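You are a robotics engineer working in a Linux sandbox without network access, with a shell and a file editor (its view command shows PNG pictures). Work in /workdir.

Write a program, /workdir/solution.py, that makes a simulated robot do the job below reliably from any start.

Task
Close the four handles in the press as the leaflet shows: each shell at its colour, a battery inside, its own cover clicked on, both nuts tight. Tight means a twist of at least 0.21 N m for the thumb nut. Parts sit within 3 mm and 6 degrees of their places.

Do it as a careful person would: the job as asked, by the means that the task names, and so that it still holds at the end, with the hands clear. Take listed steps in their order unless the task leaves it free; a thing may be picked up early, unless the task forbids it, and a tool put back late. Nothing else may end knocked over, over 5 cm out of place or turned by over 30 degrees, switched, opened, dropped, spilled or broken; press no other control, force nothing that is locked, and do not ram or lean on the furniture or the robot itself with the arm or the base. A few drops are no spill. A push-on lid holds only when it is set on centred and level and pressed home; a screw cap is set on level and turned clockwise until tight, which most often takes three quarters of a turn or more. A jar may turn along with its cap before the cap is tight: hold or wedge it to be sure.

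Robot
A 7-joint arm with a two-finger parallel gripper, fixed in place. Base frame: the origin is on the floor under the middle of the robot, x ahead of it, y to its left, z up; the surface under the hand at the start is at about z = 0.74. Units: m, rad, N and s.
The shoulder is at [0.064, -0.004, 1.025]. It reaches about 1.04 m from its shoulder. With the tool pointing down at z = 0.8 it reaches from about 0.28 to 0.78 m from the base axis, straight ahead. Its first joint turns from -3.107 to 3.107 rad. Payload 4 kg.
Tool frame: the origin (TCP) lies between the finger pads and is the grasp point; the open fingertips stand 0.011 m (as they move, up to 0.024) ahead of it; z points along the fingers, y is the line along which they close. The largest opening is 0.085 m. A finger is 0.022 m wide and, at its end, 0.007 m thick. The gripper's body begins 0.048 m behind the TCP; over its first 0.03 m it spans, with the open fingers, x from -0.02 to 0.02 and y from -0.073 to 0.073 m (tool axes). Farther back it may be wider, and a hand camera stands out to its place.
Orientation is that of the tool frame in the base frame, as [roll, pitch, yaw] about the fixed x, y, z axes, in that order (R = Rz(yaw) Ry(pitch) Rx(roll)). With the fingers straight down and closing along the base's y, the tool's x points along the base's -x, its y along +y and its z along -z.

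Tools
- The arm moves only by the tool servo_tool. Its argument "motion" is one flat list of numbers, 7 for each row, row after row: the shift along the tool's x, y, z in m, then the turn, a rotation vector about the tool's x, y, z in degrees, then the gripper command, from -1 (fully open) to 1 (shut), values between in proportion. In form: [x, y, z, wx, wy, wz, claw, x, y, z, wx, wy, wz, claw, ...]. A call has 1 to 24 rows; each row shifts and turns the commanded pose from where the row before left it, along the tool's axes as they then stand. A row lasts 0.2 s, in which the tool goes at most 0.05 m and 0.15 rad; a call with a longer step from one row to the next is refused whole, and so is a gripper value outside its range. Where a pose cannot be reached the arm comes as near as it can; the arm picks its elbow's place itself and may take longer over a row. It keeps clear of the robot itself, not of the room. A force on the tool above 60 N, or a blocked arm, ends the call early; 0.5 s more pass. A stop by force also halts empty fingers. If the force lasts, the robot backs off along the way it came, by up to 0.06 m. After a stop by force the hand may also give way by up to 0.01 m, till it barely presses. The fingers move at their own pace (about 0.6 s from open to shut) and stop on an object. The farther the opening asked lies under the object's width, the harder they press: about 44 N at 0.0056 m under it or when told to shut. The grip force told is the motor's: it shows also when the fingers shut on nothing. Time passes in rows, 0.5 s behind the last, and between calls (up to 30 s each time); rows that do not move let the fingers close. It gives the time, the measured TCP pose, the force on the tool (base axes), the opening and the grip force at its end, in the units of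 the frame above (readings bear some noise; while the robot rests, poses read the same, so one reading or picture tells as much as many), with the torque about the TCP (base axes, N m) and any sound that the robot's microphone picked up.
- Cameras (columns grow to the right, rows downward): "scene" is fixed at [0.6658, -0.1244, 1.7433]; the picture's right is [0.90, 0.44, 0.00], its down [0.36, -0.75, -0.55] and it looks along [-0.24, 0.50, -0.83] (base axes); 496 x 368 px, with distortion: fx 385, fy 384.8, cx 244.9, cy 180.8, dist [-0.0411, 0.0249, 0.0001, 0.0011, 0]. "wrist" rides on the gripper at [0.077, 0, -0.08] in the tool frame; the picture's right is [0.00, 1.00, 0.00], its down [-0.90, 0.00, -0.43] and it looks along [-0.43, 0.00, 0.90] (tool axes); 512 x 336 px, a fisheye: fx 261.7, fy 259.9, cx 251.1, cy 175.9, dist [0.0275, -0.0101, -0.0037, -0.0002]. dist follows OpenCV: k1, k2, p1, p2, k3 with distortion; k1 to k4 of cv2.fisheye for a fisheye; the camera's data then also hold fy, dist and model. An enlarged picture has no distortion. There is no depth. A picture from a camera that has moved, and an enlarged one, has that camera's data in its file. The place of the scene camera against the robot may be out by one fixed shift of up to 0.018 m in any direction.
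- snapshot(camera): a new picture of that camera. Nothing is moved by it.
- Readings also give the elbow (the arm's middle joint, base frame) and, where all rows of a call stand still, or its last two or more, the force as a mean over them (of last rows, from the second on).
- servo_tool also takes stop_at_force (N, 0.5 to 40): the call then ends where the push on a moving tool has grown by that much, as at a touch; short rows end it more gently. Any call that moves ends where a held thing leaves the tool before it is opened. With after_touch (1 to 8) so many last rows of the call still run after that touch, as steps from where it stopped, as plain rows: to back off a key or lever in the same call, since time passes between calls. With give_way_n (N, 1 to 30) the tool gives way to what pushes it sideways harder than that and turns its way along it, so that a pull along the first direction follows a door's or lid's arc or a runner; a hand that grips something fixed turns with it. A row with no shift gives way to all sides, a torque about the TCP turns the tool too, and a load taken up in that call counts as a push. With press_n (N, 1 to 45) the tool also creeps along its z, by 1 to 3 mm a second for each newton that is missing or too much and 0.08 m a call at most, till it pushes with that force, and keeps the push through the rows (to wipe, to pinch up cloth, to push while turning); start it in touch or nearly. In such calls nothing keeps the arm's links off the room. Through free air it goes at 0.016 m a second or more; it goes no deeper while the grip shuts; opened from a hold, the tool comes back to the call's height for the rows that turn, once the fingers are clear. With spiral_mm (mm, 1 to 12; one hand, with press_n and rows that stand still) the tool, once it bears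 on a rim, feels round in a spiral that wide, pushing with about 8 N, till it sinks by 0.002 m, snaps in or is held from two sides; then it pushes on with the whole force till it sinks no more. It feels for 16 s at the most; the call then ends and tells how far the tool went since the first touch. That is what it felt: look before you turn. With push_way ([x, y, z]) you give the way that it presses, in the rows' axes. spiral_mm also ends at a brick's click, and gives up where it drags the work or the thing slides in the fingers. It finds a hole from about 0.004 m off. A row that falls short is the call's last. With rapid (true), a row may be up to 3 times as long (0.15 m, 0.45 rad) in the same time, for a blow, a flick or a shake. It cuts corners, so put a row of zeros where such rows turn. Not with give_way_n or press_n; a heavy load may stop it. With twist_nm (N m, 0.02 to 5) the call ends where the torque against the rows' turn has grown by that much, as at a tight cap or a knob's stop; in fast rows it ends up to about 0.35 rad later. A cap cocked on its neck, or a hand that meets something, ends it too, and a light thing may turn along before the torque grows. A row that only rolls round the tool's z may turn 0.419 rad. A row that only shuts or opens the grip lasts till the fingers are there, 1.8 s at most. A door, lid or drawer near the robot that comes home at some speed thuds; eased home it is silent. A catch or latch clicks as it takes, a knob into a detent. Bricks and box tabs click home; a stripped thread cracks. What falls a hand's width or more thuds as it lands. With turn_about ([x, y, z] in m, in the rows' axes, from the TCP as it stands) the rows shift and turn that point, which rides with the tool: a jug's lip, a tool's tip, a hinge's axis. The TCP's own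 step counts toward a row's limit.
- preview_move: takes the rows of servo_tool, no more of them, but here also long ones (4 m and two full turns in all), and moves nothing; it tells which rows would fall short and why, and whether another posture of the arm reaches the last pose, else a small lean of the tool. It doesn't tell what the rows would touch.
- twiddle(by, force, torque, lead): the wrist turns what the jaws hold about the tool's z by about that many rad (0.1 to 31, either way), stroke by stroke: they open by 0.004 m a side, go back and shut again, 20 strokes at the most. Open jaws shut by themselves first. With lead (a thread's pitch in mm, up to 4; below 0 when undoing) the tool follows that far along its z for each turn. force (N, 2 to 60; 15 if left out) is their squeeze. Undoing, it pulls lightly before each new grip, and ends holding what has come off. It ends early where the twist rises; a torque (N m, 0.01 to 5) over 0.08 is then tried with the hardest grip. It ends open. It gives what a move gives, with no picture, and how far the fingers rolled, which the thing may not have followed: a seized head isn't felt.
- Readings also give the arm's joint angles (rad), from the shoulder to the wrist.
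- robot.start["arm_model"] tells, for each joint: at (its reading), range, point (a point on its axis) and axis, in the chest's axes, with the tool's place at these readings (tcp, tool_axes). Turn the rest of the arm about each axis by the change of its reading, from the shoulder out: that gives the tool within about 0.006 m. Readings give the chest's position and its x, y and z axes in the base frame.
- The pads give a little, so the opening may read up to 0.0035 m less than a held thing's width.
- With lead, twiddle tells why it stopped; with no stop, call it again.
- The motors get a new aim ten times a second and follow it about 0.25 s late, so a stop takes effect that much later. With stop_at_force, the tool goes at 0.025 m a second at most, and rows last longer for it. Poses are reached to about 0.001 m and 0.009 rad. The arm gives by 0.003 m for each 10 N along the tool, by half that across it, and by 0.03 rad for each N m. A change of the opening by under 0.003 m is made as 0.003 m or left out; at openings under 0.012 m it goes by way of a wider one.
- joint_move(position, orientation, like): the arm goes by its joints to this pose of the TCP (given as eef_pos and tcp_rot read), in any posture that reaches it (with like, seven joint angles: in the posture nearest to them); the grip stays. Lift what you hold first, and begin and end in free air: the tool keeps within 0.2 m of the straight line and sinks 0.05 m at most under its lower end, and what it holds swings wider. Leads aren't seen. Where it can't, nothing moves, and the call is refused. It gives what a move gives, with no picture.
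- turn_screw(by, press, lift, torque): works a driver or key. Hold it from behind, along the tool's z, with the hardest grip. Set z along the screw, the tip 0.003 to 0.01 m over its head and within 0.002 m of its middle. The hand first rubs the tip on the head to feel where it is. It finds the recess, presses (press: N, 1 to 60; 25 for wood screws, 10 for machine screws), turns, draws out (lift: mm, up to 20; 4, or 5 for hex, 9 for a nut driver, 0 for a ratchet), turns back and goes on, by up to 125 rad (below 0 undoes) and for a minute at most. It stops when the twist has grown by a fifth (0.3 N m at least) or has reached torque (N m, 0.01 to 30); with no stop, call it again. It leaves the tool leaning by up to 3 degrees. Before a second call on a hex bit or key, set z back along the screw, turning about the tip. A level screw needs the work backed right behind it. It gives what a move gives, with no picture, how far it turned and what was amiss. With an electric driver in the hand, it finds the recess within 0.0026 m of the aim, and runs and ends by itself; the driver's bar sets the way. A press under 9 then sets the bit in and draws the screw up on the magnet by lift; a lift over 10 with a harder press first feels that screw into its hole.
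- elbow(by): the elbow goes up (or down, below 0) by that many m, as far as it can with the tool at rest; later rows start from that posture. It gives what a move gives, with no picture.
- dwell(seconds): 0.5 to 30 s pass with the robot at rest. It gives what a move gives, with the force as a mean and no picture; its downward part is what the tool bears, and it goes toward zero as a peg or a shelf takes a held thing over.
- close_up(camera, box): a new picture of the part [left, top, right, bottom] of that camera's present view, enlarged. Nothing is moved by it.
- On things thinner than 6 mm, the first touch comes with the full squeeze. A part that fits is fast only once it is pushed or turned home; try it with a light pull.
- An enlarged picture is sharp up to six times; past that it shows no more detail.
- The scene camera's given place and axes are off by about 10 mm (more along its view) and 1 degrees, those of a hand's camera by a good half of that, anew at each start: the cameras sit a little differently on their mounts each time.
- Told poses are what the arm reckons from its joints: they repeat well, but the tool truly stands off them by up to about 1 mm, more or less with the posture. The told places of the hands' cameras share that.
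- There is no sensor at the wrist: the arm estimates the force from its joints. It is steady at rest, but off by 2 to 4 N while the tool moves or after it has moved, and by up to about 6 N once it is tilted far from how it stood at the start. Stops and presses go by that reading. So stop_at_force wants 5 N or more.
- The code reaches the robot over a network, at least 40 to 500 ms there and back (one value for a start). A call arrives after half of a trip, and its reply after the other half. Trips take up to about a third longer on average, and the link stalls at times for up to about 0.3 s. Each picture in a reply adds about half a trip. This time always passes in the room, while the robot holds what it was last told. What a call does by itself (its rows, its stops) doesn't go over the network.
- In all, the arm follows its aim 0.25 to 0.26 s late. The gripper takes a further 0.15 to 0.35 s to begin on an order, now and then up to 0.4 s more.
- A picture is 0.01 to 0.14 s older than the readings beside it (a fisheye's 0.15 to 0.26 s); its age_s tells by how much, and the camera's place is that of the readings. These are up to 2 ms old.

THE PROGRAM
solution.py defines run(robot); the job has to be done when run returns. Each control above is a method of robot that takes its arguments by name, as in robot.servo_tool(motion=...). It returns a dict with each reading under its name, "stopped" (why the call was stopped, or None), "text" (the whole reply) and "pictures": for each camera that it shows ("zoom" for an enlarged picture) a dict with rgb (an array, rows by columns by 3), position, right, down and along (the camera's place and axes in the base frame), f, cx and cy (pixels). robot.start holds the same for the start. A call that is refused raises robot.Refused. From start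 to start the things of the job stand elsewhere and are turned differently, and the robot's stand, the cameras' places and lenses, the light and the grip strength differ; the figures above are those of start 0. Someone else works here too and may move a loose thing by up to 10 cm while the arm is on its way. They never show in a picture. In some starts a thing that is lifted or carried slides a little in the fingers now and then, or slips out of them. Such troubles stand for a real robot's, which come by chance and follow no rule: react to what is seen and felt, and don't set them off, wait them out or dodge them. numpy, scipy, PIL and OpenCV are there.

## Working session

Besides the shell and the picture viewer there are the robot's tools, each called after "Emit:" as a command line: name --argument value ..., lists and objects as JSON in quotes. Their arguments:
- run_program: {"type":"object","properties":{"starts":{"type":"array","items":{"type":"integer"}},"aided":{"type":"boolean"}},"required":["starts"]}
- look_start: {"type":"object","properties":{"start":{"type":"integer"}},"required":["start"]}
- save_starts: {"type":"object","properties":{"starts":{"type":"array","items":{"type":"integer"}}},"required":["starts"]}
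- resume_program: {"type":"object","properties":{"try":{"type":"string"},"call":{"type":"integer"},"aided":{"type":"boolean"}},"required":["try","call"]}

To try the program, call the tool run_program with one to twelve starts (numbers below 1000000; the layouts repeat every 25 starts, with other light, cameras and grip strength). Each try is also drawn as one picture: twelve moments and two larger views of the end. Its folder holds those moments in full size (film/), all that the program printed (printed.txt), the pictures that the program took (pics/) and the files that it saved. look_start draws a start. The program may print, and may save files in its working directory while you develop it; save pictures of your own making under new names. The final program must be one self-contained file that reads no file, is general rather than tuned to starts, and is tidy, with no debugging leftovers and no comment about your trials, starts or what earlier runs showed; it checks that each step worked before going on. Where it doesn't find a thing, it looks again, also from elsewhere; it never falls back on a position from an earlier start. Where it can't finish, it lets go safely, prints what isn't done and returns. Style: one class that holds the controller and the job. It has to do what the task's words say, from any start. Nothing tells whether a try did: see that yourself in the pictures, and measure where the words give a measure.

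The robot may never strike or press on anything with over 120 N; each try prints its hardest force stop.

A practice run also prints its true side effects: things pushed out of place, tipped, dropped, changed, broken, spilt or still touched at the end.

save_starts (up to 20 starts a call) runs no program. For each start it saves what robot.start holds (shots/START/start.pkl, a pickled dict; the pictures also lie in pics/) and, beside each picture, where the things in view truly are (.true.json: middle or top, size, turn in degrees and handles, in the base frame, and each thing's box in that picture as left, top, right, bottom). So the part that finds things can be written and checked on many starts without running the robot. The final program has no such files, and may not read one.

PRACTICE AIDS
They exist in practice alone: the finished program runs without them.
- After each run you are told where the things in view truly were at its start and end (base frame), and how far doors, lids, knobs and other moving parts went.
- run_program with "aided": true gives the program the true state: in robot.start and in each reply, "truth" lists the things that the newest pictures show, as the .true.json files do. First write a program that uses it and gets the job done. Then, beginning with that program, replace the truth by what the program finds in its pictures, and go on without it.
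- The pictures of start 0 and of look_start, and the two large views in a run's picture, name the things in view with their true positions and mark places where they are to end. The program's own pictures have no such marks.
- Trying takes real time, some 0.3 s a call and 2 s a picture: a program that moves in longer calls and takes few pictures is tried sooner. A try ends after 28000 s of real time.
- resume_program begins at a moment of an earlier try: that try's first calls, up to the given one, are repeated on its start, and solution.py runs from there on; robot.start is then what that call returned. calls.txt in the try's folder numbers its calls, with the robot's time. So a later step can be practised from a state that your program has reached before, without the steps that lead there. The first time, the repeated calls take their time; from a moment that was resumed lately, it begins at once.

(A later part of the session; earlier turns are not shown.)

```bash
cd /workdir && cat src/e_strays.py src/f_grasps.py
```

```text
# ---------------------------------------------------------------- finding a thing that has fallen
# A sketch is a list of convex parts, each with how it looks. A flat part shows from one side only.

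MAT = np.array([0.34, 0.5, 0.41])
SKETCHES = {
    'shell': [(block(-52.5, 28.5, -22, 22, 0, 27), 'own'), (block(28.5, 51, 12, 22, 0, 21), 'own'),
              (block(28.5, 51, -22, -12, 0, 21), 'own'), (rect(-48, 26, -19, 19, 27), 'busy'), (rect(-46, 22, -16, 16, 0)[::-1], 'plain')],
    'battery': [(block(-26, 26, -18.5, 18.5, 0.5, 23.5), 'own'), (rect(-18, 18, -10, 10, 24), 'white')],
    'cover': [(block(-51, 20.2, -21.7, 21.7, 0, 5), 'own'), (block(20.2, 51, 13, 21.7, 0, 5), 'own'),
              (block(20.2, 51, -21.7, -13, 0, 5), 'own'), (rect(-49, 18, -20, 20, 0)[::-1], 'busy'), (rect(-45, 15, -15, 15, 6), 'plain')],
    'bar': [(block(-174, 174, -11, 11, 3, 17), 'own')] + [(rect(y - 15, y + 15, -9, 9, 0)[::-1], 'dark') for y in NEST_Y],
    'nut': [(cylinder(0, 0, 4, 17, 15.7), 'own'), (cylinder(0, 0, 0, 4, 9.5), 'own'),
            (disc(0, 0, 17, 6.1), 'brass'), (disc(0, 0, 0, 6.1)[::-1], 'brass')],
}


def creases(points, step):
    """Short pieces of a convex part's edges: start, end, and the normals of the faces to their left and right."""
    if is_solid(points):
        hull, edges = ConvexHull(points), []
        for (face, corner), other in np.ndenumerate(hull.neighbors):
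            (a, b), (left, right) = points[np.delete(hull.simplices[face], corner)], hull.equations[[face, other], :3]
            if np.cross(left, right) @ (b - a) > 1e-6 and face < other:
                edges.append((a, b, left, right))
            elif np.cross(left, right) @ (b - a) < -1e-6 and face < other:
                edges.append((b, a, left, right))
    else:
        normal = np.cross(points[1] - points[0], points[2] - points[1])
        edges = [(a, b, normal, 0 * normal) for a, b in zip(points, np.roll(points, -1, 0))]
    chains = [(np.linspace(a, b, int(norm(b - a) / step) + 2), left, right) for a, b, left, right in edges]
    return np.array([(a, b, left, right) for chain, left, right in chains for a, b in zip(chain, chain[1:])])


def ramp(values, low, high):
    """Rises from -1 at low to 1 at high."""
    return np.clip(2 * (values - low) / (high - low) - 1, -1, 1)


def likeness(view, kind, colour, known, scale):
    """Maps of how well the pixels suit each look, and a map of the edges' doubled directions.

    The known bodies are given from below, each with its colour. Where they explain a look, it counts for nothing."""
    rgb = cv2.GaussianBlur(view.light[..., :3], (0, 0), 0.7) ** (1 / 2.2)
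    hue, saturation, _ = cv2.split(cv2.cvtColor(rgb, cv2.COLOR_RGB2HSV))
    mat = (hue_gap(hue, 146) < 22) & (abs(saturation - 0.33) < 0.1) & (view.hidden == 0)
    if mat.mean() > 0.02:
        rgb = np.float32(rgb * MAT / np.median(rgb[mat], 0))
    hue, saturation, value = cv2.split(cv2.cvtColor(rgb, cv2.COLOR_RGB2HSV))
    gy, gx = np.gradient(np.log(cv2.GaussianBlur(rgb, (0, 0), max(0.4 / scale, 0.5)) + 0.05), axis=(0, 1))
    doubled = np.sum((gx + 1j * gy) ** 2, 2) / scale ** 2
    strength = abs(doubled)
    edges = doubled / (cv2.dilate(strength, np.ones((2 * int(1.3 / scale + 1) + 1,) * 2)) + 0.06 ** 2)
    busy = ramp(cv2.GaussianBlur(strength / (strength + 0.08 ** 2), (0, 0), 1.5 / scale), 0.1, 0.45)

    names, index = [None] + [name for _, name in known], np.zeros(hue.shape, np.int32)
    for k, (points, _) in enumerate(known):
        cv2.fillPoly(index, [np.int32(16 * project(view, outline(view, points, np.eye(4), 8)))], k + 1, shift=4)
    same, yellow, steel = (np.equal(names, name)[index] for name in (colour, 'yellow', 'steel'))

    def hued(wanted, least):
        return np.minimum(ramp(hue_gap(hue, wanted), 24, 12), ramp(saturation, 0.6 * least, least))

    dark = np.minimum(ramp(saturation * value, 0.085, 0.045), ramp(value + 0.18 * steel, 0.7, 0.54))
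    if colour == 'black':
        own = dark
    elif colour == 'red':
        own = hued(4, 0.6)
    elif kind == 'cover':
        own = np.minimum(hued(HUES[colour], 0.18), ramp(value, 0.52, 0.68))
    else:
        own = hued(HUES[colour], 0.25)
        if colour == 'green':
            own = np.minimum(own, np.maximum(ramp(saturation, 0.34, 0.42), busy))
    too_large = cv2.morphologyEx(np.uint8(own > 0), cv2.MORPH_OPEN, np.ones((int(1.7 * KINDS[kind].size[1] / scale),) * 2))
    own = np.clip(own, np.where(index > 0, -0.6, -1), np.where(same | too_large, 0, 1))
    looks = {'own': own, 'busy': busy / 3, 'plain': -busy / 3, 'dark': dark - own,
             'white': np.minimum(ramp(saturation, 0.2, 0.1), ramp(value, 0.4, 0.6)) - own,
             'brass': 4 * (np.minimum(hued(43, 0.5), 1 - yellow) + 0.4)}
    return {look: image * (view.hidden == 0) for look, image in looks.items()}, edges * (view.hidden == 0)


def flow(image):
    """A field, as complex numbers, whose flux out of any outline is the image's sum within it."""
    rows, columns = np.ogrid[1 - image.shape[0]:image.shape[0], 1 - image.shape[1]:image.shape[1]]
    return fftconvolve(image, (columns + 1j * rows) / (2 * np.pi * np.maximum(rows ** 2 + columns ** 2, 1)), 'same')


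def sketch_scorer(views, kind, colour, known, near):
    """A function that tells how well a stack of poses of a thing suits the pictures' colours and edges."""
    length, width, _ = KINDS[kind].size
    parts, layers = [(creases(points, length / 40 + 5), look) for points, look in SKETCHES[kind]], []
    for view in views:
        scale = pixel_size(view, near)
        looks, edges = likeness(view, kind, colour, known, scale)
        edges = cv2.GaussianBlur(np.dstack([edges.real, edges.imag]), (0, 0), 0.6 / scale)
        for look in dict.fromkeys(look for _, look in parts):
            field = scale * flow(looks[look])
            layers.append((view, scale, np.vstack([pieces for pieces, its in parts if its == look]),
                           np.float32(np.dstack([field.real, field.imag, edges * (look not in ('busy', 'plain'))]))))

    def score(T):
        total = 0
        for view, scale, pieces, field in layers:
            local = inv(view.pose) @ T
            eye = inv(local)[:, :3, 3]
            left, right = (eye @ pieces[:, k].T > np.sum(pieces[:, 0] * pieces[:, k], 1) + 1e-6 for k in (2, 3))
            start, end = (pixels(view.lens, moved(local, pieces[:, k])) for k in (0, 1))
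            normal = (end - start) @ [1j * scale, -scale] * (1.0 * left - right)
            flux, doubled = np.moveaxis(sample(field, (start + end) / 2).view(np.complex64), -1, 0)
            total += np.real(flux.conj() * normal).sum(1) / (length * width)
            total += np.real(doubled.conj() * normal ** 2 / (abs(normal) + 1e-9)).sum(1) * 0.75 / (length + width)
        return total / len(views)
    return score


def scattered(kind, ground, near, spread, count):
    """Poses in which a thing might have come to lie round a point."""
    random = np.random.default_rng(0)
    roll, pitch = random.normal(size=(2, count)) * random.choice((4, 25, 100), count)
    T = (pose(*near[:2, 3:] + random.uniform(-spread, spread, (2, count)), rz=random.uniform(0, 360, count))
         @ pose(rx=roll, ry=pitch * min(50 / KINDS[kind].size[0], 1)))
    return raised(T, random.exponential(5, count) - 3 - headroom(ground, T, skin(kind)[::3]))


def find_stray(views, kind, colour, known, ground, T):
    """The pose of a thing that lies anyhow, bred from a stack of guesses, and how well it suits the pictures."""
    length, centre, random = KINDS[kind].size[0], middle(kind), np.random.default_rng(0)
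    suits = sketch_scorer(views, kind, colour, known, T.mean(0))
    inside = moved(centre @ np.diag([0.7, 0.7, 0.7, 1]) @ inv(centre), skin(kind)[::3])

    def score(T):
        return suits(T) + np.clip(clearances(ground, T, inside), -8, 0).mean(1) / 4

    flips = centre @ np.array([pose(rx=a) @ pose(rz=b) for a in (0, 90, 180, 270) for b in (0, 180)]) @ inv(centre)
    for count, step, flip in ((90, 7, False), (40, 4, False), (6, 3, True), (12, 2, False), (2, 1.2, True),
                              (6, 1, False), (4, 0.6, False), (3, 0.3, False)):
        T = T[np.argsort(-np.concatenate([score(some) for some in np.array_split(T, len(T) // 2000 + 1)]))[:count]]
        if flip:
            T = (T[:, None] @ flips).reshape(-1, 4, 4)
        spreads, brood = step * np.array([length / 100 + 0.5, 1, 1, 3, 140 / length, 140 / length]), max(300 // len(T), 16)
        for _ in range(4):
            steps = random.normal(size=(len(T) * brood, 6)) * spreads * (random.random((len(T) * brood, 6)) < 0.5)
            steps[::brood] = 0
            trials = np.repeat(T, brood, 0) @ centre @ pose(*steps.T) @ inv(centre)
            T = trials[np.arange(len(T)) * brood + score(trials).reshape(-1, brood).argmax(1)]
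    return Item(pose=T[score(T).argmax()], score=score(T).max())


# ---------------------------------------------------------------- ways to take hold

APPROACH = 60
HOLE_IN_SIGHT = 80
LET_GO = 14
TILTS = np.array([pose(rx=roll) @ pose(ry=-pitch) @ DOWN for roll in (0, -20, 20, -35, 35, -48, 48, -62, 62) for pitch in range(-50, 71, 10)])


def grasp(x, y, height, turn, pitch, width, opening, cost, final):
    """A hold with the lowest corner of the fingertips at this height on the thing.

    A pitch lifts the camera's side of the hand. Only a final hold may bring a thing to its place."""
    T = pose(x, y, height + 11 * abs(np.sin(np.radians(pitch))), rz=turn) @ pose(ry=-pitch) @ DOWN @ pose(z=-fingertip(width))
    return Item(pose=T, height=height, width=width, opening=opening, final=final, hinge=None,
                cost=cost + abs(pitch) / 8 + max(20 + width - opening, 0) / 8)


@cache
def grasps(kind):
    """All holds on a kind of thing, the best first."""
    pitches = (0, 8, -8, 15, 22, 30, 38, 46, 52)
    holds = []
    if kind == 'shell':
        for x, height, turn, pitch, opening in product((-10, -20, -32, -40, 2, 14, 25), (9, 13, 16.5, 19), (0, 180),
                                                       pitches, (64, 56, 51)):
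            holds.append(grasp(x, 0, height, turn, pitch, 44, opening, abs(x + 10) / 15 + (height - 9) ** 2 / 25 + turn / 90,
                               pitch < 20 and turn == 0))
        for pitch, turn in product(pitches[:7], (0, 180)):
            shift = 6 * np.tan(np.radians(pitch)) * (1 - turn / 90)
            holds.append(grasp(-51.8, shift, 15, turn + 90, pitch, 1.5, 14, 6, False))
            holds += [grasp(x + shift, 21.2 * s, 15, turn, pitch, 1.5, 14, 7, False) for x, s in product((-10, -25), SIDES)]
    elif kind == 'battery':
        for x, height, turn, pitch, opening in product((0, -9, 9), (15, 11), (0, 180), pitches, (58, 50, 45)):
            holds.append(grasp(x, 0, height, turn, pitch, 38, opening, abs(x) / 6 + (15 - height) / 2, pitch < 20))
        for y, height, turn, pitch, opening in product((0, -6, 6), (12, 16), (-90, 90), pitches, (73, 65, 60)):
            holds.append(grasp(0, y, height, turn, pitch, 53, opening, 1 + abs(y) / 6 + (height - 12) / 2, False))
    elif kind == 'cover':
        for x, height, turn, pitch, opening in product((-5, -12, 4, -20), (-2, 0.6), (0, 180), pitches[:6], (62, 55, 51)):
            holds.append(grasp(x, 0, height, turn, pitch, 44, opening, abs(x + 5) / 10 + 2 * (height > 0) + turn / 90,
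                               turn == 0))
    elif kind == 'bar':
        for x, turn, opening in product((0, -12, 12, -25, 25), (0, 180), (42, 32)):
            holds.append(grasp(x, 0, 5, turn, 0, 22, opening, abs(x) / 5, True))
    else:
        for turn, height, pitch, opening in product(range(0, 360, 15), (3, 7), pitches, (52, 42)):
            holds.append(grasp(0, 0, height, turn, pitch, 32, opening, (height - 3) / 2, pitch == 0))
    return sorted(holds, key=lambda hold: hold.cost)


def landings(kind, hold):
    """The ways to let a held thing go just over the table, the tool tilted in many ways, and what each costs.

    The thing comes to lie on the face that is under its middle. The right way up is best."""
    tools = np.concatenate([TILTS, hold.pose[None]])
    lying = tools @ inv(hold.pose)
    up, half = lying[:, 2, :3], np.array(KINDS[kind].size) / 2
    axes = np.tile(np.eye(3), (len(up), 1, 1))
    if kind == 'nut':
        axes = np.swapaxes(pose(rz=np.degrees(np.arctan2(up[:, 1], up[:, 0])))[:, :3, :3], 1, 2)
    lean = np.sum(axes * up[:, None], 2) / half
    each, (second, first) = np.arange(len(up)), np.argsort(abs(lean))[:, 1:].T
    face = axes[each, first] * np.sign(lean[each, first])[:, None]
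    topple = np.degrees(np.arccos(np.clip(np.sum(face * up, 1), -1, 1)))
    foot = moved(lying, body(kind))[..., 2].min(1)
    drop = np.maximum(foot - moved(tools, hand_outline(round(hold.width) + LET_GO))[..., 2].min(1) - 2, 0)
    fall = (lying @ middle(kind))[:, 2, 3] - foot - half[first]
    tilt = np.degrees(np.arccos(-tools[:, 2, 2].clip(-1, 1)))
    costs = (np.where(first < 2, 14, np.where(face[:, 2] > 0, 0, 32)) + 9 * (lean[each, second] / lean[each, first]) ** 2
             + topple / 15 + fall / 5 + drop / 2.5 + tilt / 30 + 99 * (tilt > 72))
    return Item(tools=raised(tools, drop - foot), faces=face, topples=topple, drops=drop, costs=costs)


def rough_holds(thing):
    """Holds across a thing that lies anyhow. Where the fingers close askew on it, it turns about a hinge."""
    kind, holds = thing.kind, []
    size, centre = np.array(KINDS[kind].size), thing.pose @ middle(kind)
    chord = np.min(size / 2 / (abs(centre[2, :3]) + 1e-6))
    axes = [(sign * centre[:3, k], size[k]) for k, sign in product(range(3), SIDES) if size[k] < 60]
    if kind == 'nut':
        axes = axes[4:] + [(T[:3, 1], size[1]) for T in alike(kind, centre)]
    alongs = {'shell': (-8, -26, 12), 'cover': (-8, -26, 8, 26), 'battery': (0, -12, 12), 'bar': (0, -20, 20), 'nut': (0,)}[kind]
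    for (axis, width), along, pitch in product(axes, alongs, (0,) if kind == 'bar' else (0, -15, 15, -30, 30, -45, 45)):
        slope = np.degrees(np.arcsin(axis[2].clip(-1, 1)))
        if abs(slope) > (12 if width == 32 else 52) or along and width == size[0]:
            continue
        hinge = inv(thing.pose) @ pose(*(centre @ pose(along))[:3, 3], rz=np.degrees(np.arctan2(-axis[0], axis[1])))
        after = None
        for bite in [bite for bite in (22, 16, 11, 7.5, 5.3) if bite < 2 * chord + 3]:
            hold = grasp(11 * np.cos(np.radians(pitch)) * np.sign(pitch) * (bite < 11), 0, chord - bite, 0, pitch, width, width, 0, False)
            if after is None:
                after = landings(kind, Item(pose=hinge @ pose(rx=slope) @ hold.pose, width=width)).costs.min()
            for roll, gap in product({np.clip(slope, -25, 25), np.clip(slope, -8, 8)}, (26, 16, 9)):
                span = np.ptp(body(kind) @ (hinge @ pose(rx=roll))[:3, 1])
                cost = (4 + after + abs(pitch) / 15 + abs(along) / 15 + abs(slope - roll) / 8 + (26 - gap) / 6
                        + max(chord + 4 - bite, 0) / (1 if width == 32 else 3))
                holds.append(Item(pose=hinge @ pose(rx=roll) @ hold.pose, width=width, opening=min(round(span) + gap, FULLY_OPEN),
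                                  final=False, hinge=hinge, askew=slope - roll, cost=cost))
    return holds


def as_gripped(kind, hold, width):
    """The hold that the fingers have got, going by their opening, or None."""
    if hold.hinge is None:
        return hold if abs(width - hold.width) < 3.5 else None
    turns = np.array([hold.askew, 0, hold.askew - 90 * np.sign(hold.askew)])
    tools = hold.hinge @ pose(rx=turns) @ inv(hold.hinge) @ hold.pose
    gaps = abs(np.ptp(moved(inv(tools), body(kind))[..., 1], axis=1) - width - 1)
    best = np.argmin(gaps + [0, 1, 2])
    return Item(**{**vars(hold), 'pose': tools[best], 'width': round(width)}) if gaps[best] < 6 else None


def alike(kind, T):
    """The poses in which a thing looks as it does at T."""
    return T @ pose(rz=np.arange(0, 360, KINDS[kind].turn or 15))


def workable(arm, T):
    """Whether the tool reaches T and can come down to it from above."""
    return reachable(arm, T) & reachable(arm, raised(T, APPROACH))


def twist_cost(arm, T):
    return (joint_angles(arm, T)[..., 6] / 2) ** 2


def hand_clears(ground, T, hold, opening):
    return all(headroom(ground, T, hand_points(span, 4)) > 0.5 for span in (hold.width, opening))


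def release_pose(kind, place, hold):
    """The tool's pose for letting go. A battery is let go with the fingertips just over the shell's rim."""
    return raised(place @ hold, max(26.5 - moved(hold, hand_points(38, 4))[:, 2].min(), 0) if kind == 'battery' else 0)
```

```bash
cd /workdir && head -n 330 src/g_job.py
```

```text
# ---------------------------------------------------------------- the controller and the job

class HandlePressJob:
    """Drives the robot through the leaflet's steps, checking each of them."""

    def __init__(self, robot):
        self.robot, self.state = robot, robot.start
        self.arm = arm_measures(robot.start)
        self.mount, self.bias = np.eye(4), np.zeros(3)
        self.aim = self.tool()
        self.camera = inv(self.aim) @ make_view(robot.start['pictures']['wrist']).told
        self.opening = FULLY_OPEN
        self.press = self.leaflet = self.held = self.lost = None
        self.things, self.fixtures, self.rest, self.table, self.nests, self.tried = [], [], [], [], [], []
        self.snaps = 0

    # ------------------------------------------------------------ moving

    def tool(self):
        """The tool's measured pose."""
        T = pose(*1000 * np.array(self.state['eef_pos']) + self.bias)
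        T[:3, :3] = Rotation.from_euler('xyz', self.state['tcp_rot']).as_matrix()
        return T

    def width(self):
        return 1000 * self.state['grip_width']

    def servo(self, poses=(), rest=0, **options):
        """Takes the tool through poses, a row for each, and rests. Gives the reason if it was stopped."""
        chain = [self.aim, *poses]
        chain += chain[-1:] * rest
        claw = 1 - 2 * self.opening / FULLY_OPEN
        rows = [[*vector(inv(A) @ B) / [1000, 1000, 1000, 1, 1, 1], claw] for A, B in zip(chain, chain[1:])]
        for first in range(0, len(rows), 24):
            self.state = self.robot.servo_tool(motion=np.ravel(rows[first:first + 24]).tolist(), **options)
            self.snaps += 'snap' in str(self.state.get('heard'))
            if self.state['stopped']:
                self.aim = self.tool()
                return self.state['stopped']
        self.aim = chain[-1]
        return None

    def settle(self):
        """At rest in free air the commanded pose is where the tool is."""
        miss = vector(inv(self.aim) @ self.tool())
        if norm(miss[:3]) > 1.5 or norm(miss[3:]) > 0.7:
            self.aim = self.tool()

    def straight(self, T, rest=0, shift=ROW_SHIFT, **options):
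        return self.servo(waypoints(route(self.arm, self.aim, T), shift), rest, **options)

    def swing(self, T):
        """Goes to T by the joints, into the posture with the elbow up."""
        try:
            self.state = self.robot.joint_move(position=((T[:3, 3] - self.bias) / 1000).tolist(),
                                               orientation=Rotation.from_matrix(T[:3, :3]).as_euler('xyz').tolist(),
                                               like=joint_angles(self.arm, T).tolist())
        except self.robot.Refused:
            return False
        self.aim = T
        self.servo(rest=1)
        self.settle()
        return True

    def obstacles(self, but=None):
        return self.fixtures + self.rest + [body(t.kind, t.pose) for t in self.things if t is not but and t.state != 'held']

    def moving_points(self):
        """Points on the hand and on what it holds."""
        if not self.held:
            return hand_points(self.opening, 8)
        return np.vstack([hand_points(self.held.hold.width, 8), moved(self.held.in_hand, skin(self.held.kind))])

    def over(self, T, least=APPROACH):
        """The lowest pose straight over T from which the hand and its load are free to travel."""
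        ground, points = height_map(self.press, self.obstacles(), 10), self.moving_points()
        while least < 130 and headroom(ground, raised(T, least), points) < 10 and reachable(self.arm, raised(T, least + 4), 0.1):
            least += 4
        return raised(T, least)

    def travel(self, T):
        """Goes to T through free air by the lowest way that clears all that is known."""
        ground, points = height_map(self.press, self.obstacles(), 10), self.moving_points()
        best = None
        for lift, pull in sorted(product((0, 20, 40, 70, 110), (0, 40, 90, 160)), key=sum):
            way = route(self.arm, self.aim, T, lift, pull)
            poses = waypoints(way, 10, 4)
            room = headroom(ground, np.array([self.aim, *poses]), points)
            lack = max(min(8, room[0] - 1, room[-1] - 1) - room.min(), 0) + np.sum(~reachable(self.arm, poses, 0.2))
            if best is None or lack < best[0]:
                best = lack, way
            if lack == 0:
                break
        stopped = self.servo(waypoints(best[1], CARRY_SHIFT if self.held else ROW_SHIFT), rest=2)
        if not stopped:
            self.settle()
        return stopped

    def set_fingers(self, opening):
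        self.opening = opening
        self.servo(rest=3)

    # ------------------------------------------------------------ looking

    def look(self, at=None):
        """A picture from the wrist, enlarged round these points if any."""
        if at is None:
            picture = self.robot.snapshot(camera='wrist')['pictures']['wrist']
        else:
            lens = self.robot.start['pictures']['wrist']
            uv = pixels(lens, moved(inv(self.tool() @ self.camera @ self.mount), at))
            limit = np.array(lens['rgb'].shape[1::-1])
            half = np.clip(np.ptp(uv, axis=0).max() / 2 + 12, 60, 145)
            centre = np.clip((uv.min(0) + uv.max(0)) / 2, half, limit - half)
            box = np.r_[centre - half, centre + half].astype(int).tolist()
            picture = self.robot.close_up(camera='wrist', box=box)['pictures']['zoom']
        view = make_view(picture, self.mount)
        view.tool = self.tool()
        grow = np.array([-1, 1, 0, 0, 0, 1])
        return without(view, [moved(view.tool, block(*b + grow)) for b in finger_blocks(self.width())])

    def viewpoint(self, target, distance, turn=0, pitch=15):
        """A reachable tool pose from which the wrist camera sees the target's origin clear of the fingers."""
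        sight = CAMERA_PLACE + distance * np.array([-np.sin(0.35), 0, np.cos(0.35)])
        poses = (pose(*target[:3, 3], rz=bearing(self.arm, target) + turn) @ pose(ry=-pitch - np.array([0, 5, -8, 10, -15, 18, 25, 35]))
                 @ DOWN @ pose(*-sight))
        return poses[reachable(self.arm, poses).argmax()]

    def look_from(self, *viewpoint):
        self.opening = FULLY_OPEN
        self.travel(self.viewpoint(*viewpoint))
        return self.look()

    def locate_press(self):
        """Finds the press and gives the wrist's picture of it from above."""
        level_with_plate = pose(z=TABLE_Z + PLATE_HEIGHT)
        guess = find_press(make_view(self.robot.start['pictures']['scene']), level_with_plate @ pose(400, 100), 650)
        sweep = [level_with_plate @ pose(rz=angle) @ pose(550) for angle in (45, 0, -45, 90, -90)]
        for target in ([] if guess is None else [guess]) + sweep:
            target = pose(*target[:2, 3], level_with_plate[2, 3])
            if self.swing(self.viewpoint(target, 370)):
                view = self.look()
                self.press = find_press(view, target, 330)
                if self.press is not None:
                    self.press[2, 3] = level_with_plate[2, 3]
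                    return view
        raise RuntimeError('the press was not found')

    def survey(self):
        """Finds the press, the true seat of the wrist camera, the leaflet and the loose things."""
        views = [self.locate_press()]
        self.fixtures = press_bodies(self.press) + leaflet_bodies(self.press @ pose(130, 0, -PLATE_HEIGHT))
        for spread in (1, 0.7, 1.2):
            for x, y, distance, turn, pitch in ((20, -330, 350, 0, 15), (0, -60, 210, -55, 0), (20, -50, 220, 0, 25),
                                                (0, 50, 200, 0, -5), (0, 60, 210, 55, 0), (20, 330, 350, 0, 15)):
                views.append(self.look_from(self.press @ pose(x, y * spread), distance, turn * spread, pitch))
            seat = calibrate(views, self.press)
            if seat:
                break
        else:
            raise RuntimeError('the press could not be measured')
        self.press, self.mount = seat.press, seat.mount
        self.align_readings(views)
        views = [remounted(view, self.mount) for view in views]
        self.nests = [Item(colour=colour, y=y, shell=self.press @ pose(0, y) @ SHELL_IN_NEST)
                      for colour, y in zip(read_labels(views, self.press), NEST_Y)]
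        self.leaflet = find_leaflet(views, self.press)
        if self.leaflet is not None:
            self.fixtures = press_bodies(self.press) + leaflet_bodies(self.leaflet)
            self.table += [moved(self.leaflet, LEAFLET[:2])]
        self.table += [moved(self.press, PLATE)]
        for view in (views[-1], views[1], views[0]):
            self.observe(view)
        self.search(lambda: all(len(self.loose(kind)) >= KINDS[kind].count for kind in KINDS))
        covers = [cover.pose for cover in sorted(self.loose('cover'), key=lambda cover: cover.blur) if cover.pose[2, 3] > TABLE_Z + 6]
        self.rest = rest_bodies(covers) if covers else []

    def align_readings(self, views):
        """Finds the fixed shift between the told poses of the tool and those of its camera."""
        terms = np.vstack([np.c_[np.eye(3), view.tool[:3, :3]] for view in views])
        shifts = np.concatenate([view.told[:3, 3] - view.tool[:3, 3] for view in views])
        self.bias, self.camera[:3, 3] = np.linalg.lstsq(terms, shifts, rcond=None)[0].reshape(2, 3)
        self.aim = pose(*self.bias) @ self.aim

    def loose(self, kind):
        return [thing for thing in self.things if thing.kind == kind and thing.state == 'loose']

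    def forget(self, thing):
        thing.state = 'gone'
        self.things = [t for t in self.things if t is not thing]

    def observe(self, view):
        """Brings the list of loose things up to date with what a picture shows."""
        fixed = [moved(self.press, PLATE)] + [body(t.kind, t.pose) for t in self.things if t.state == 'placed']
        view = without(view, fixed + ([] if self.leaflet is None else [moved(self.leaflet, LEAFLET)]))
        for thing in [thing for kind in KINDS for thing in self.loose(kind)]:
            spec = KINDS[thing.kind]
            shown = edge_points(view, spec.shape, thing.pose).shown
            if shown > 0.3 and obliqueness(view, thing.pose) < 42 and not thing.tumbled:
                fit, blur = follow(view, thing), pixel_size(view, thing.pose) / shown ** 2
                if fit.share > 0.85 * spec.share:
                    if blur < 1.2 * thing.blur and thing.kind != 'bar':
                        thing.pose, thing.blur = fit.pose, blur
                elif shown > 0.6:
                    self.forget(thing)
        table_z = self.press[2, 3] - PLATE_HEIGHT
        reach = (view.pose[2, 3] - table_z) / -view.pose[2, 2]
        window = pose(*(view.pose[:2, 3] + reach * view.pose[:2, 2]), table_z)
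        for kind in KINDS:
            if sum(thing.kind == kind and thing.state == 'placed' for thing in self.things) < KINDS[kind].count:
                rest = without(view, [body(t.kind, t.pose, 1) for t in self.things])
                for thing in find_things(rest, kind, window, min(0.9 * reach, 330)):
                    self.take_note(thing)

    def take_note(self, thing):
        """Adds a thing that was newly seen, in place of what was known of it."""
        x, y, _ = moved(inv(self.press), thing.pose[:3, 3])[0]
        if not (-330 < x < 330 and abs(y) < 640):
            return
        for old in self.loose(thing.kind):
            if apart(old.pose, thing.pose) < 25 or thing.colour != 'black' and old.colour == thing.colour:
                self.forget(old)
        self.things.append(thing)
        self.table.append(body(thing.kind, thing.pose))

    def wanted(self, kind):
        """The loose things of a kind that have a place to go to."""
        return [thing for thing in self.loose(kind) if self.place_for(thing)]

    def look_round(self, T):
        self.observe(self.look_from(pose(*T[:2, 3], self.press[2, 3]), 270))

    def search(self, enough):
        """Looks over the table from more and more sides until enough is seen. Tells whether it was."""
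        for (distance, turn), place in product(((290, 0), (240, 40)), SEARCH_PLACES):
            if not enough():
                self.observe(self.look_from(self.press @ pose(*place), distance, turn))
        return bool(enough())

    def examine(self, lost, near, close):
        """The best fit of a thing that may lie anyhow round a point, from three sides, wide or close."""
        kind, views = lost.kind, []
        reach = KINDS[kind].size[0] / 2 + 25
        for turn, pitch in ((-70, -8), (0, 45), (70, -8)):
            self.opening = FULLY_OPEN
            self.travel(self.viewpoint(near, 230 if close else 270, turn, pitch))
            view = self.look(moved(level(near), block(-reach, reach, -reach, reach, -20, 20)) if close and kind != 'bar' else None)
            views.append(view if self.leaflet is None else without(view, [moved(self.leaflet, LEAFLET)]))
        known = [(moved(self.press, PLATE), 'steel')] + [(moved(self.press, label(nest.y)), nest.colour) for nest in self.nests]
        known += [(points, 'black') for points in self.rest]
        known += [(moved(t.pose, points), t.colour) for t in sorted(self.things, key=lambda t: t.pose[2, 3])
                  for points, look in SKETCHES[t.kind] if look == 'own']
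        known += [(moved(self.press, points), 'black' if contrast else 'steel') for points, contrast in PRESS if is_solid(points)]
        ground = height_map(self.press, press_bodies(self.press) + self.rest
                            + [body(t.kind, t.pose) for t in self.things if (t.kind, t.state) != ('shell', 'placed')], 0)
        guesses = scattered(kind, ground, near, 15, 3000) if close else scattered(kind, ground, near, 135, 24000)
        fit = find_stray(views, kind, lost.colour, known, ground, np.concatenate([guesses, [near @ inv(middle(kind))]]))
        fit.views = views
        return fit

    def hunt(self, lost):
        """Looks for a thing that may have fallen: where it was lost, then farther and farther off."""
        places = sorted((self.press @ pose(*place) for place in SEARCH_PLACES), key=lambda place: apart(place, lost.pose))
        best = Item(score=0.45, pose=None)
        for place in [pose(*lost.pose[:2, 3], self.press[2, 3])] + places:
            lead = self.examine(lost, place, close=False)
            if lead.score > 0.35:
                fit = self.examine(lost, lead.pose @ middle(lost.kind), close=True)
                if fit.score > best.score:
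                    best, best.views = fit, lead.views
            if best.score > 0.72:
                break
        if best.pose is None:
            raise RuntimeError(f'a {lost.kind} was not found')
        T, table_z = best.pose, self.press[2, 3] - PLATE_HEIGHT
        upright = T[2, 2] > 0.99 and T[2, 3] < table_z + 2.5
        thing = loose_thing(lost.kind, lost.colour, raised(level(T), table_z - T[2, 3]) if upright else T, 0, not upright)
        self.take_note(thing)
        self.observe(best.views[1])
        return thing

    # ------------------------------------------------------------ planning

    def place_for(self, thing):
        """The nearest open place that a thing belongs in, or None."""
        places = {
            'shell': [(nest, nest.shell) for nest in self.nests if nest.colour == thing.colour],
            'battery': [(nest, nest.shell @ BATTERY_IN_SHELL) for nest in self.nests],
            'cover': [(nest, nest.shell @ COVER_ON_SHELL) for nest in self.nests if nest.colour == thing.colour],
            'bar': [(None, self.press @ BAR_ON_STUDS)],
            'nut': [(None, self.press @ pose(x, y, NUT_ON_TIP)) for x, y in STUDS],
        }
        placed = [t for t in self.things if t.kind == thing.kind and t.state == 'placed']
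        for nest, T in sorted(places[thing.kind], key=lambda place: apart(place[1], thing.pose)):
            if all(apart(t.pose, T) > 20 for t in placed):
                return Item(nest=nest, pose=T)
        return None

    def delivery(self, kind, place, hold, posts):
        """The turn of its place into which a thing can be put with this hold, or None."""
        goals = alike(kind, place.pose)
        tools = release_pose(kind, goals, hold.pose)
        for k in np.argsort(twist_cost(self.arm, tools))[:3]:
            if workable(self.arm, tools[k]) and hand_clears(posts, tools[k], hold, hold.width + 8):
                return goals[k]
        return None

    def plan(self, thing):
        """The best hold on a thing, and the pose that it can be brought to with it, if any."""
        place = self.place_for(thing)
        holds = (grasps(thing.kind) if thing.pose[2, 2] > 0.85 else []) + (rough_holds(thing) if thing.tumbled else [])
        tools = thing.pose @ np.array([hold.pose for hold in holds])
        costs = np.array([hold.cost for hold in holds]) + twist_cost(self.arm, tools)
        for T in self.tried:
            costs += 3 * (norm((tools - T)[:, :3] * [40, 40, 40, 1], axis=(1, 2)) < 9)
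        costs[~workable(self.arm, tools)] = np.inf
        grounds = [height_map(self.press, self.obstacles(but=thing), margin) for margin in (1, 2, 4, 7)]
        posts = height_map(self.press, press_bodies(self.press), 2)
        best = Item(cost=np.inf)
        for k in np.argsort(costs):
            if costs[k] >= best.cost:
                break
            hold = holds[k]
            room = sum(1 for _ in takewhile(lambda ground: hand_clears(ground, tools[k], hold, hold.opening), grounds))
            grazes = thing.tumbled and not room and hand_clears(grounds[0], raised(tools[k], 2.5), hold, hold.opening)
            cost = costs[k] + (16 if grazes else np.inf, 9, 3.5, 0.7, 0)[room]
            if cost < best.cost:
                goal = self.delivery(thing.kind, place, hold, posts) if hold.final else None
                cost += 6 * (goal is None)
                if cost < best.cost:
```

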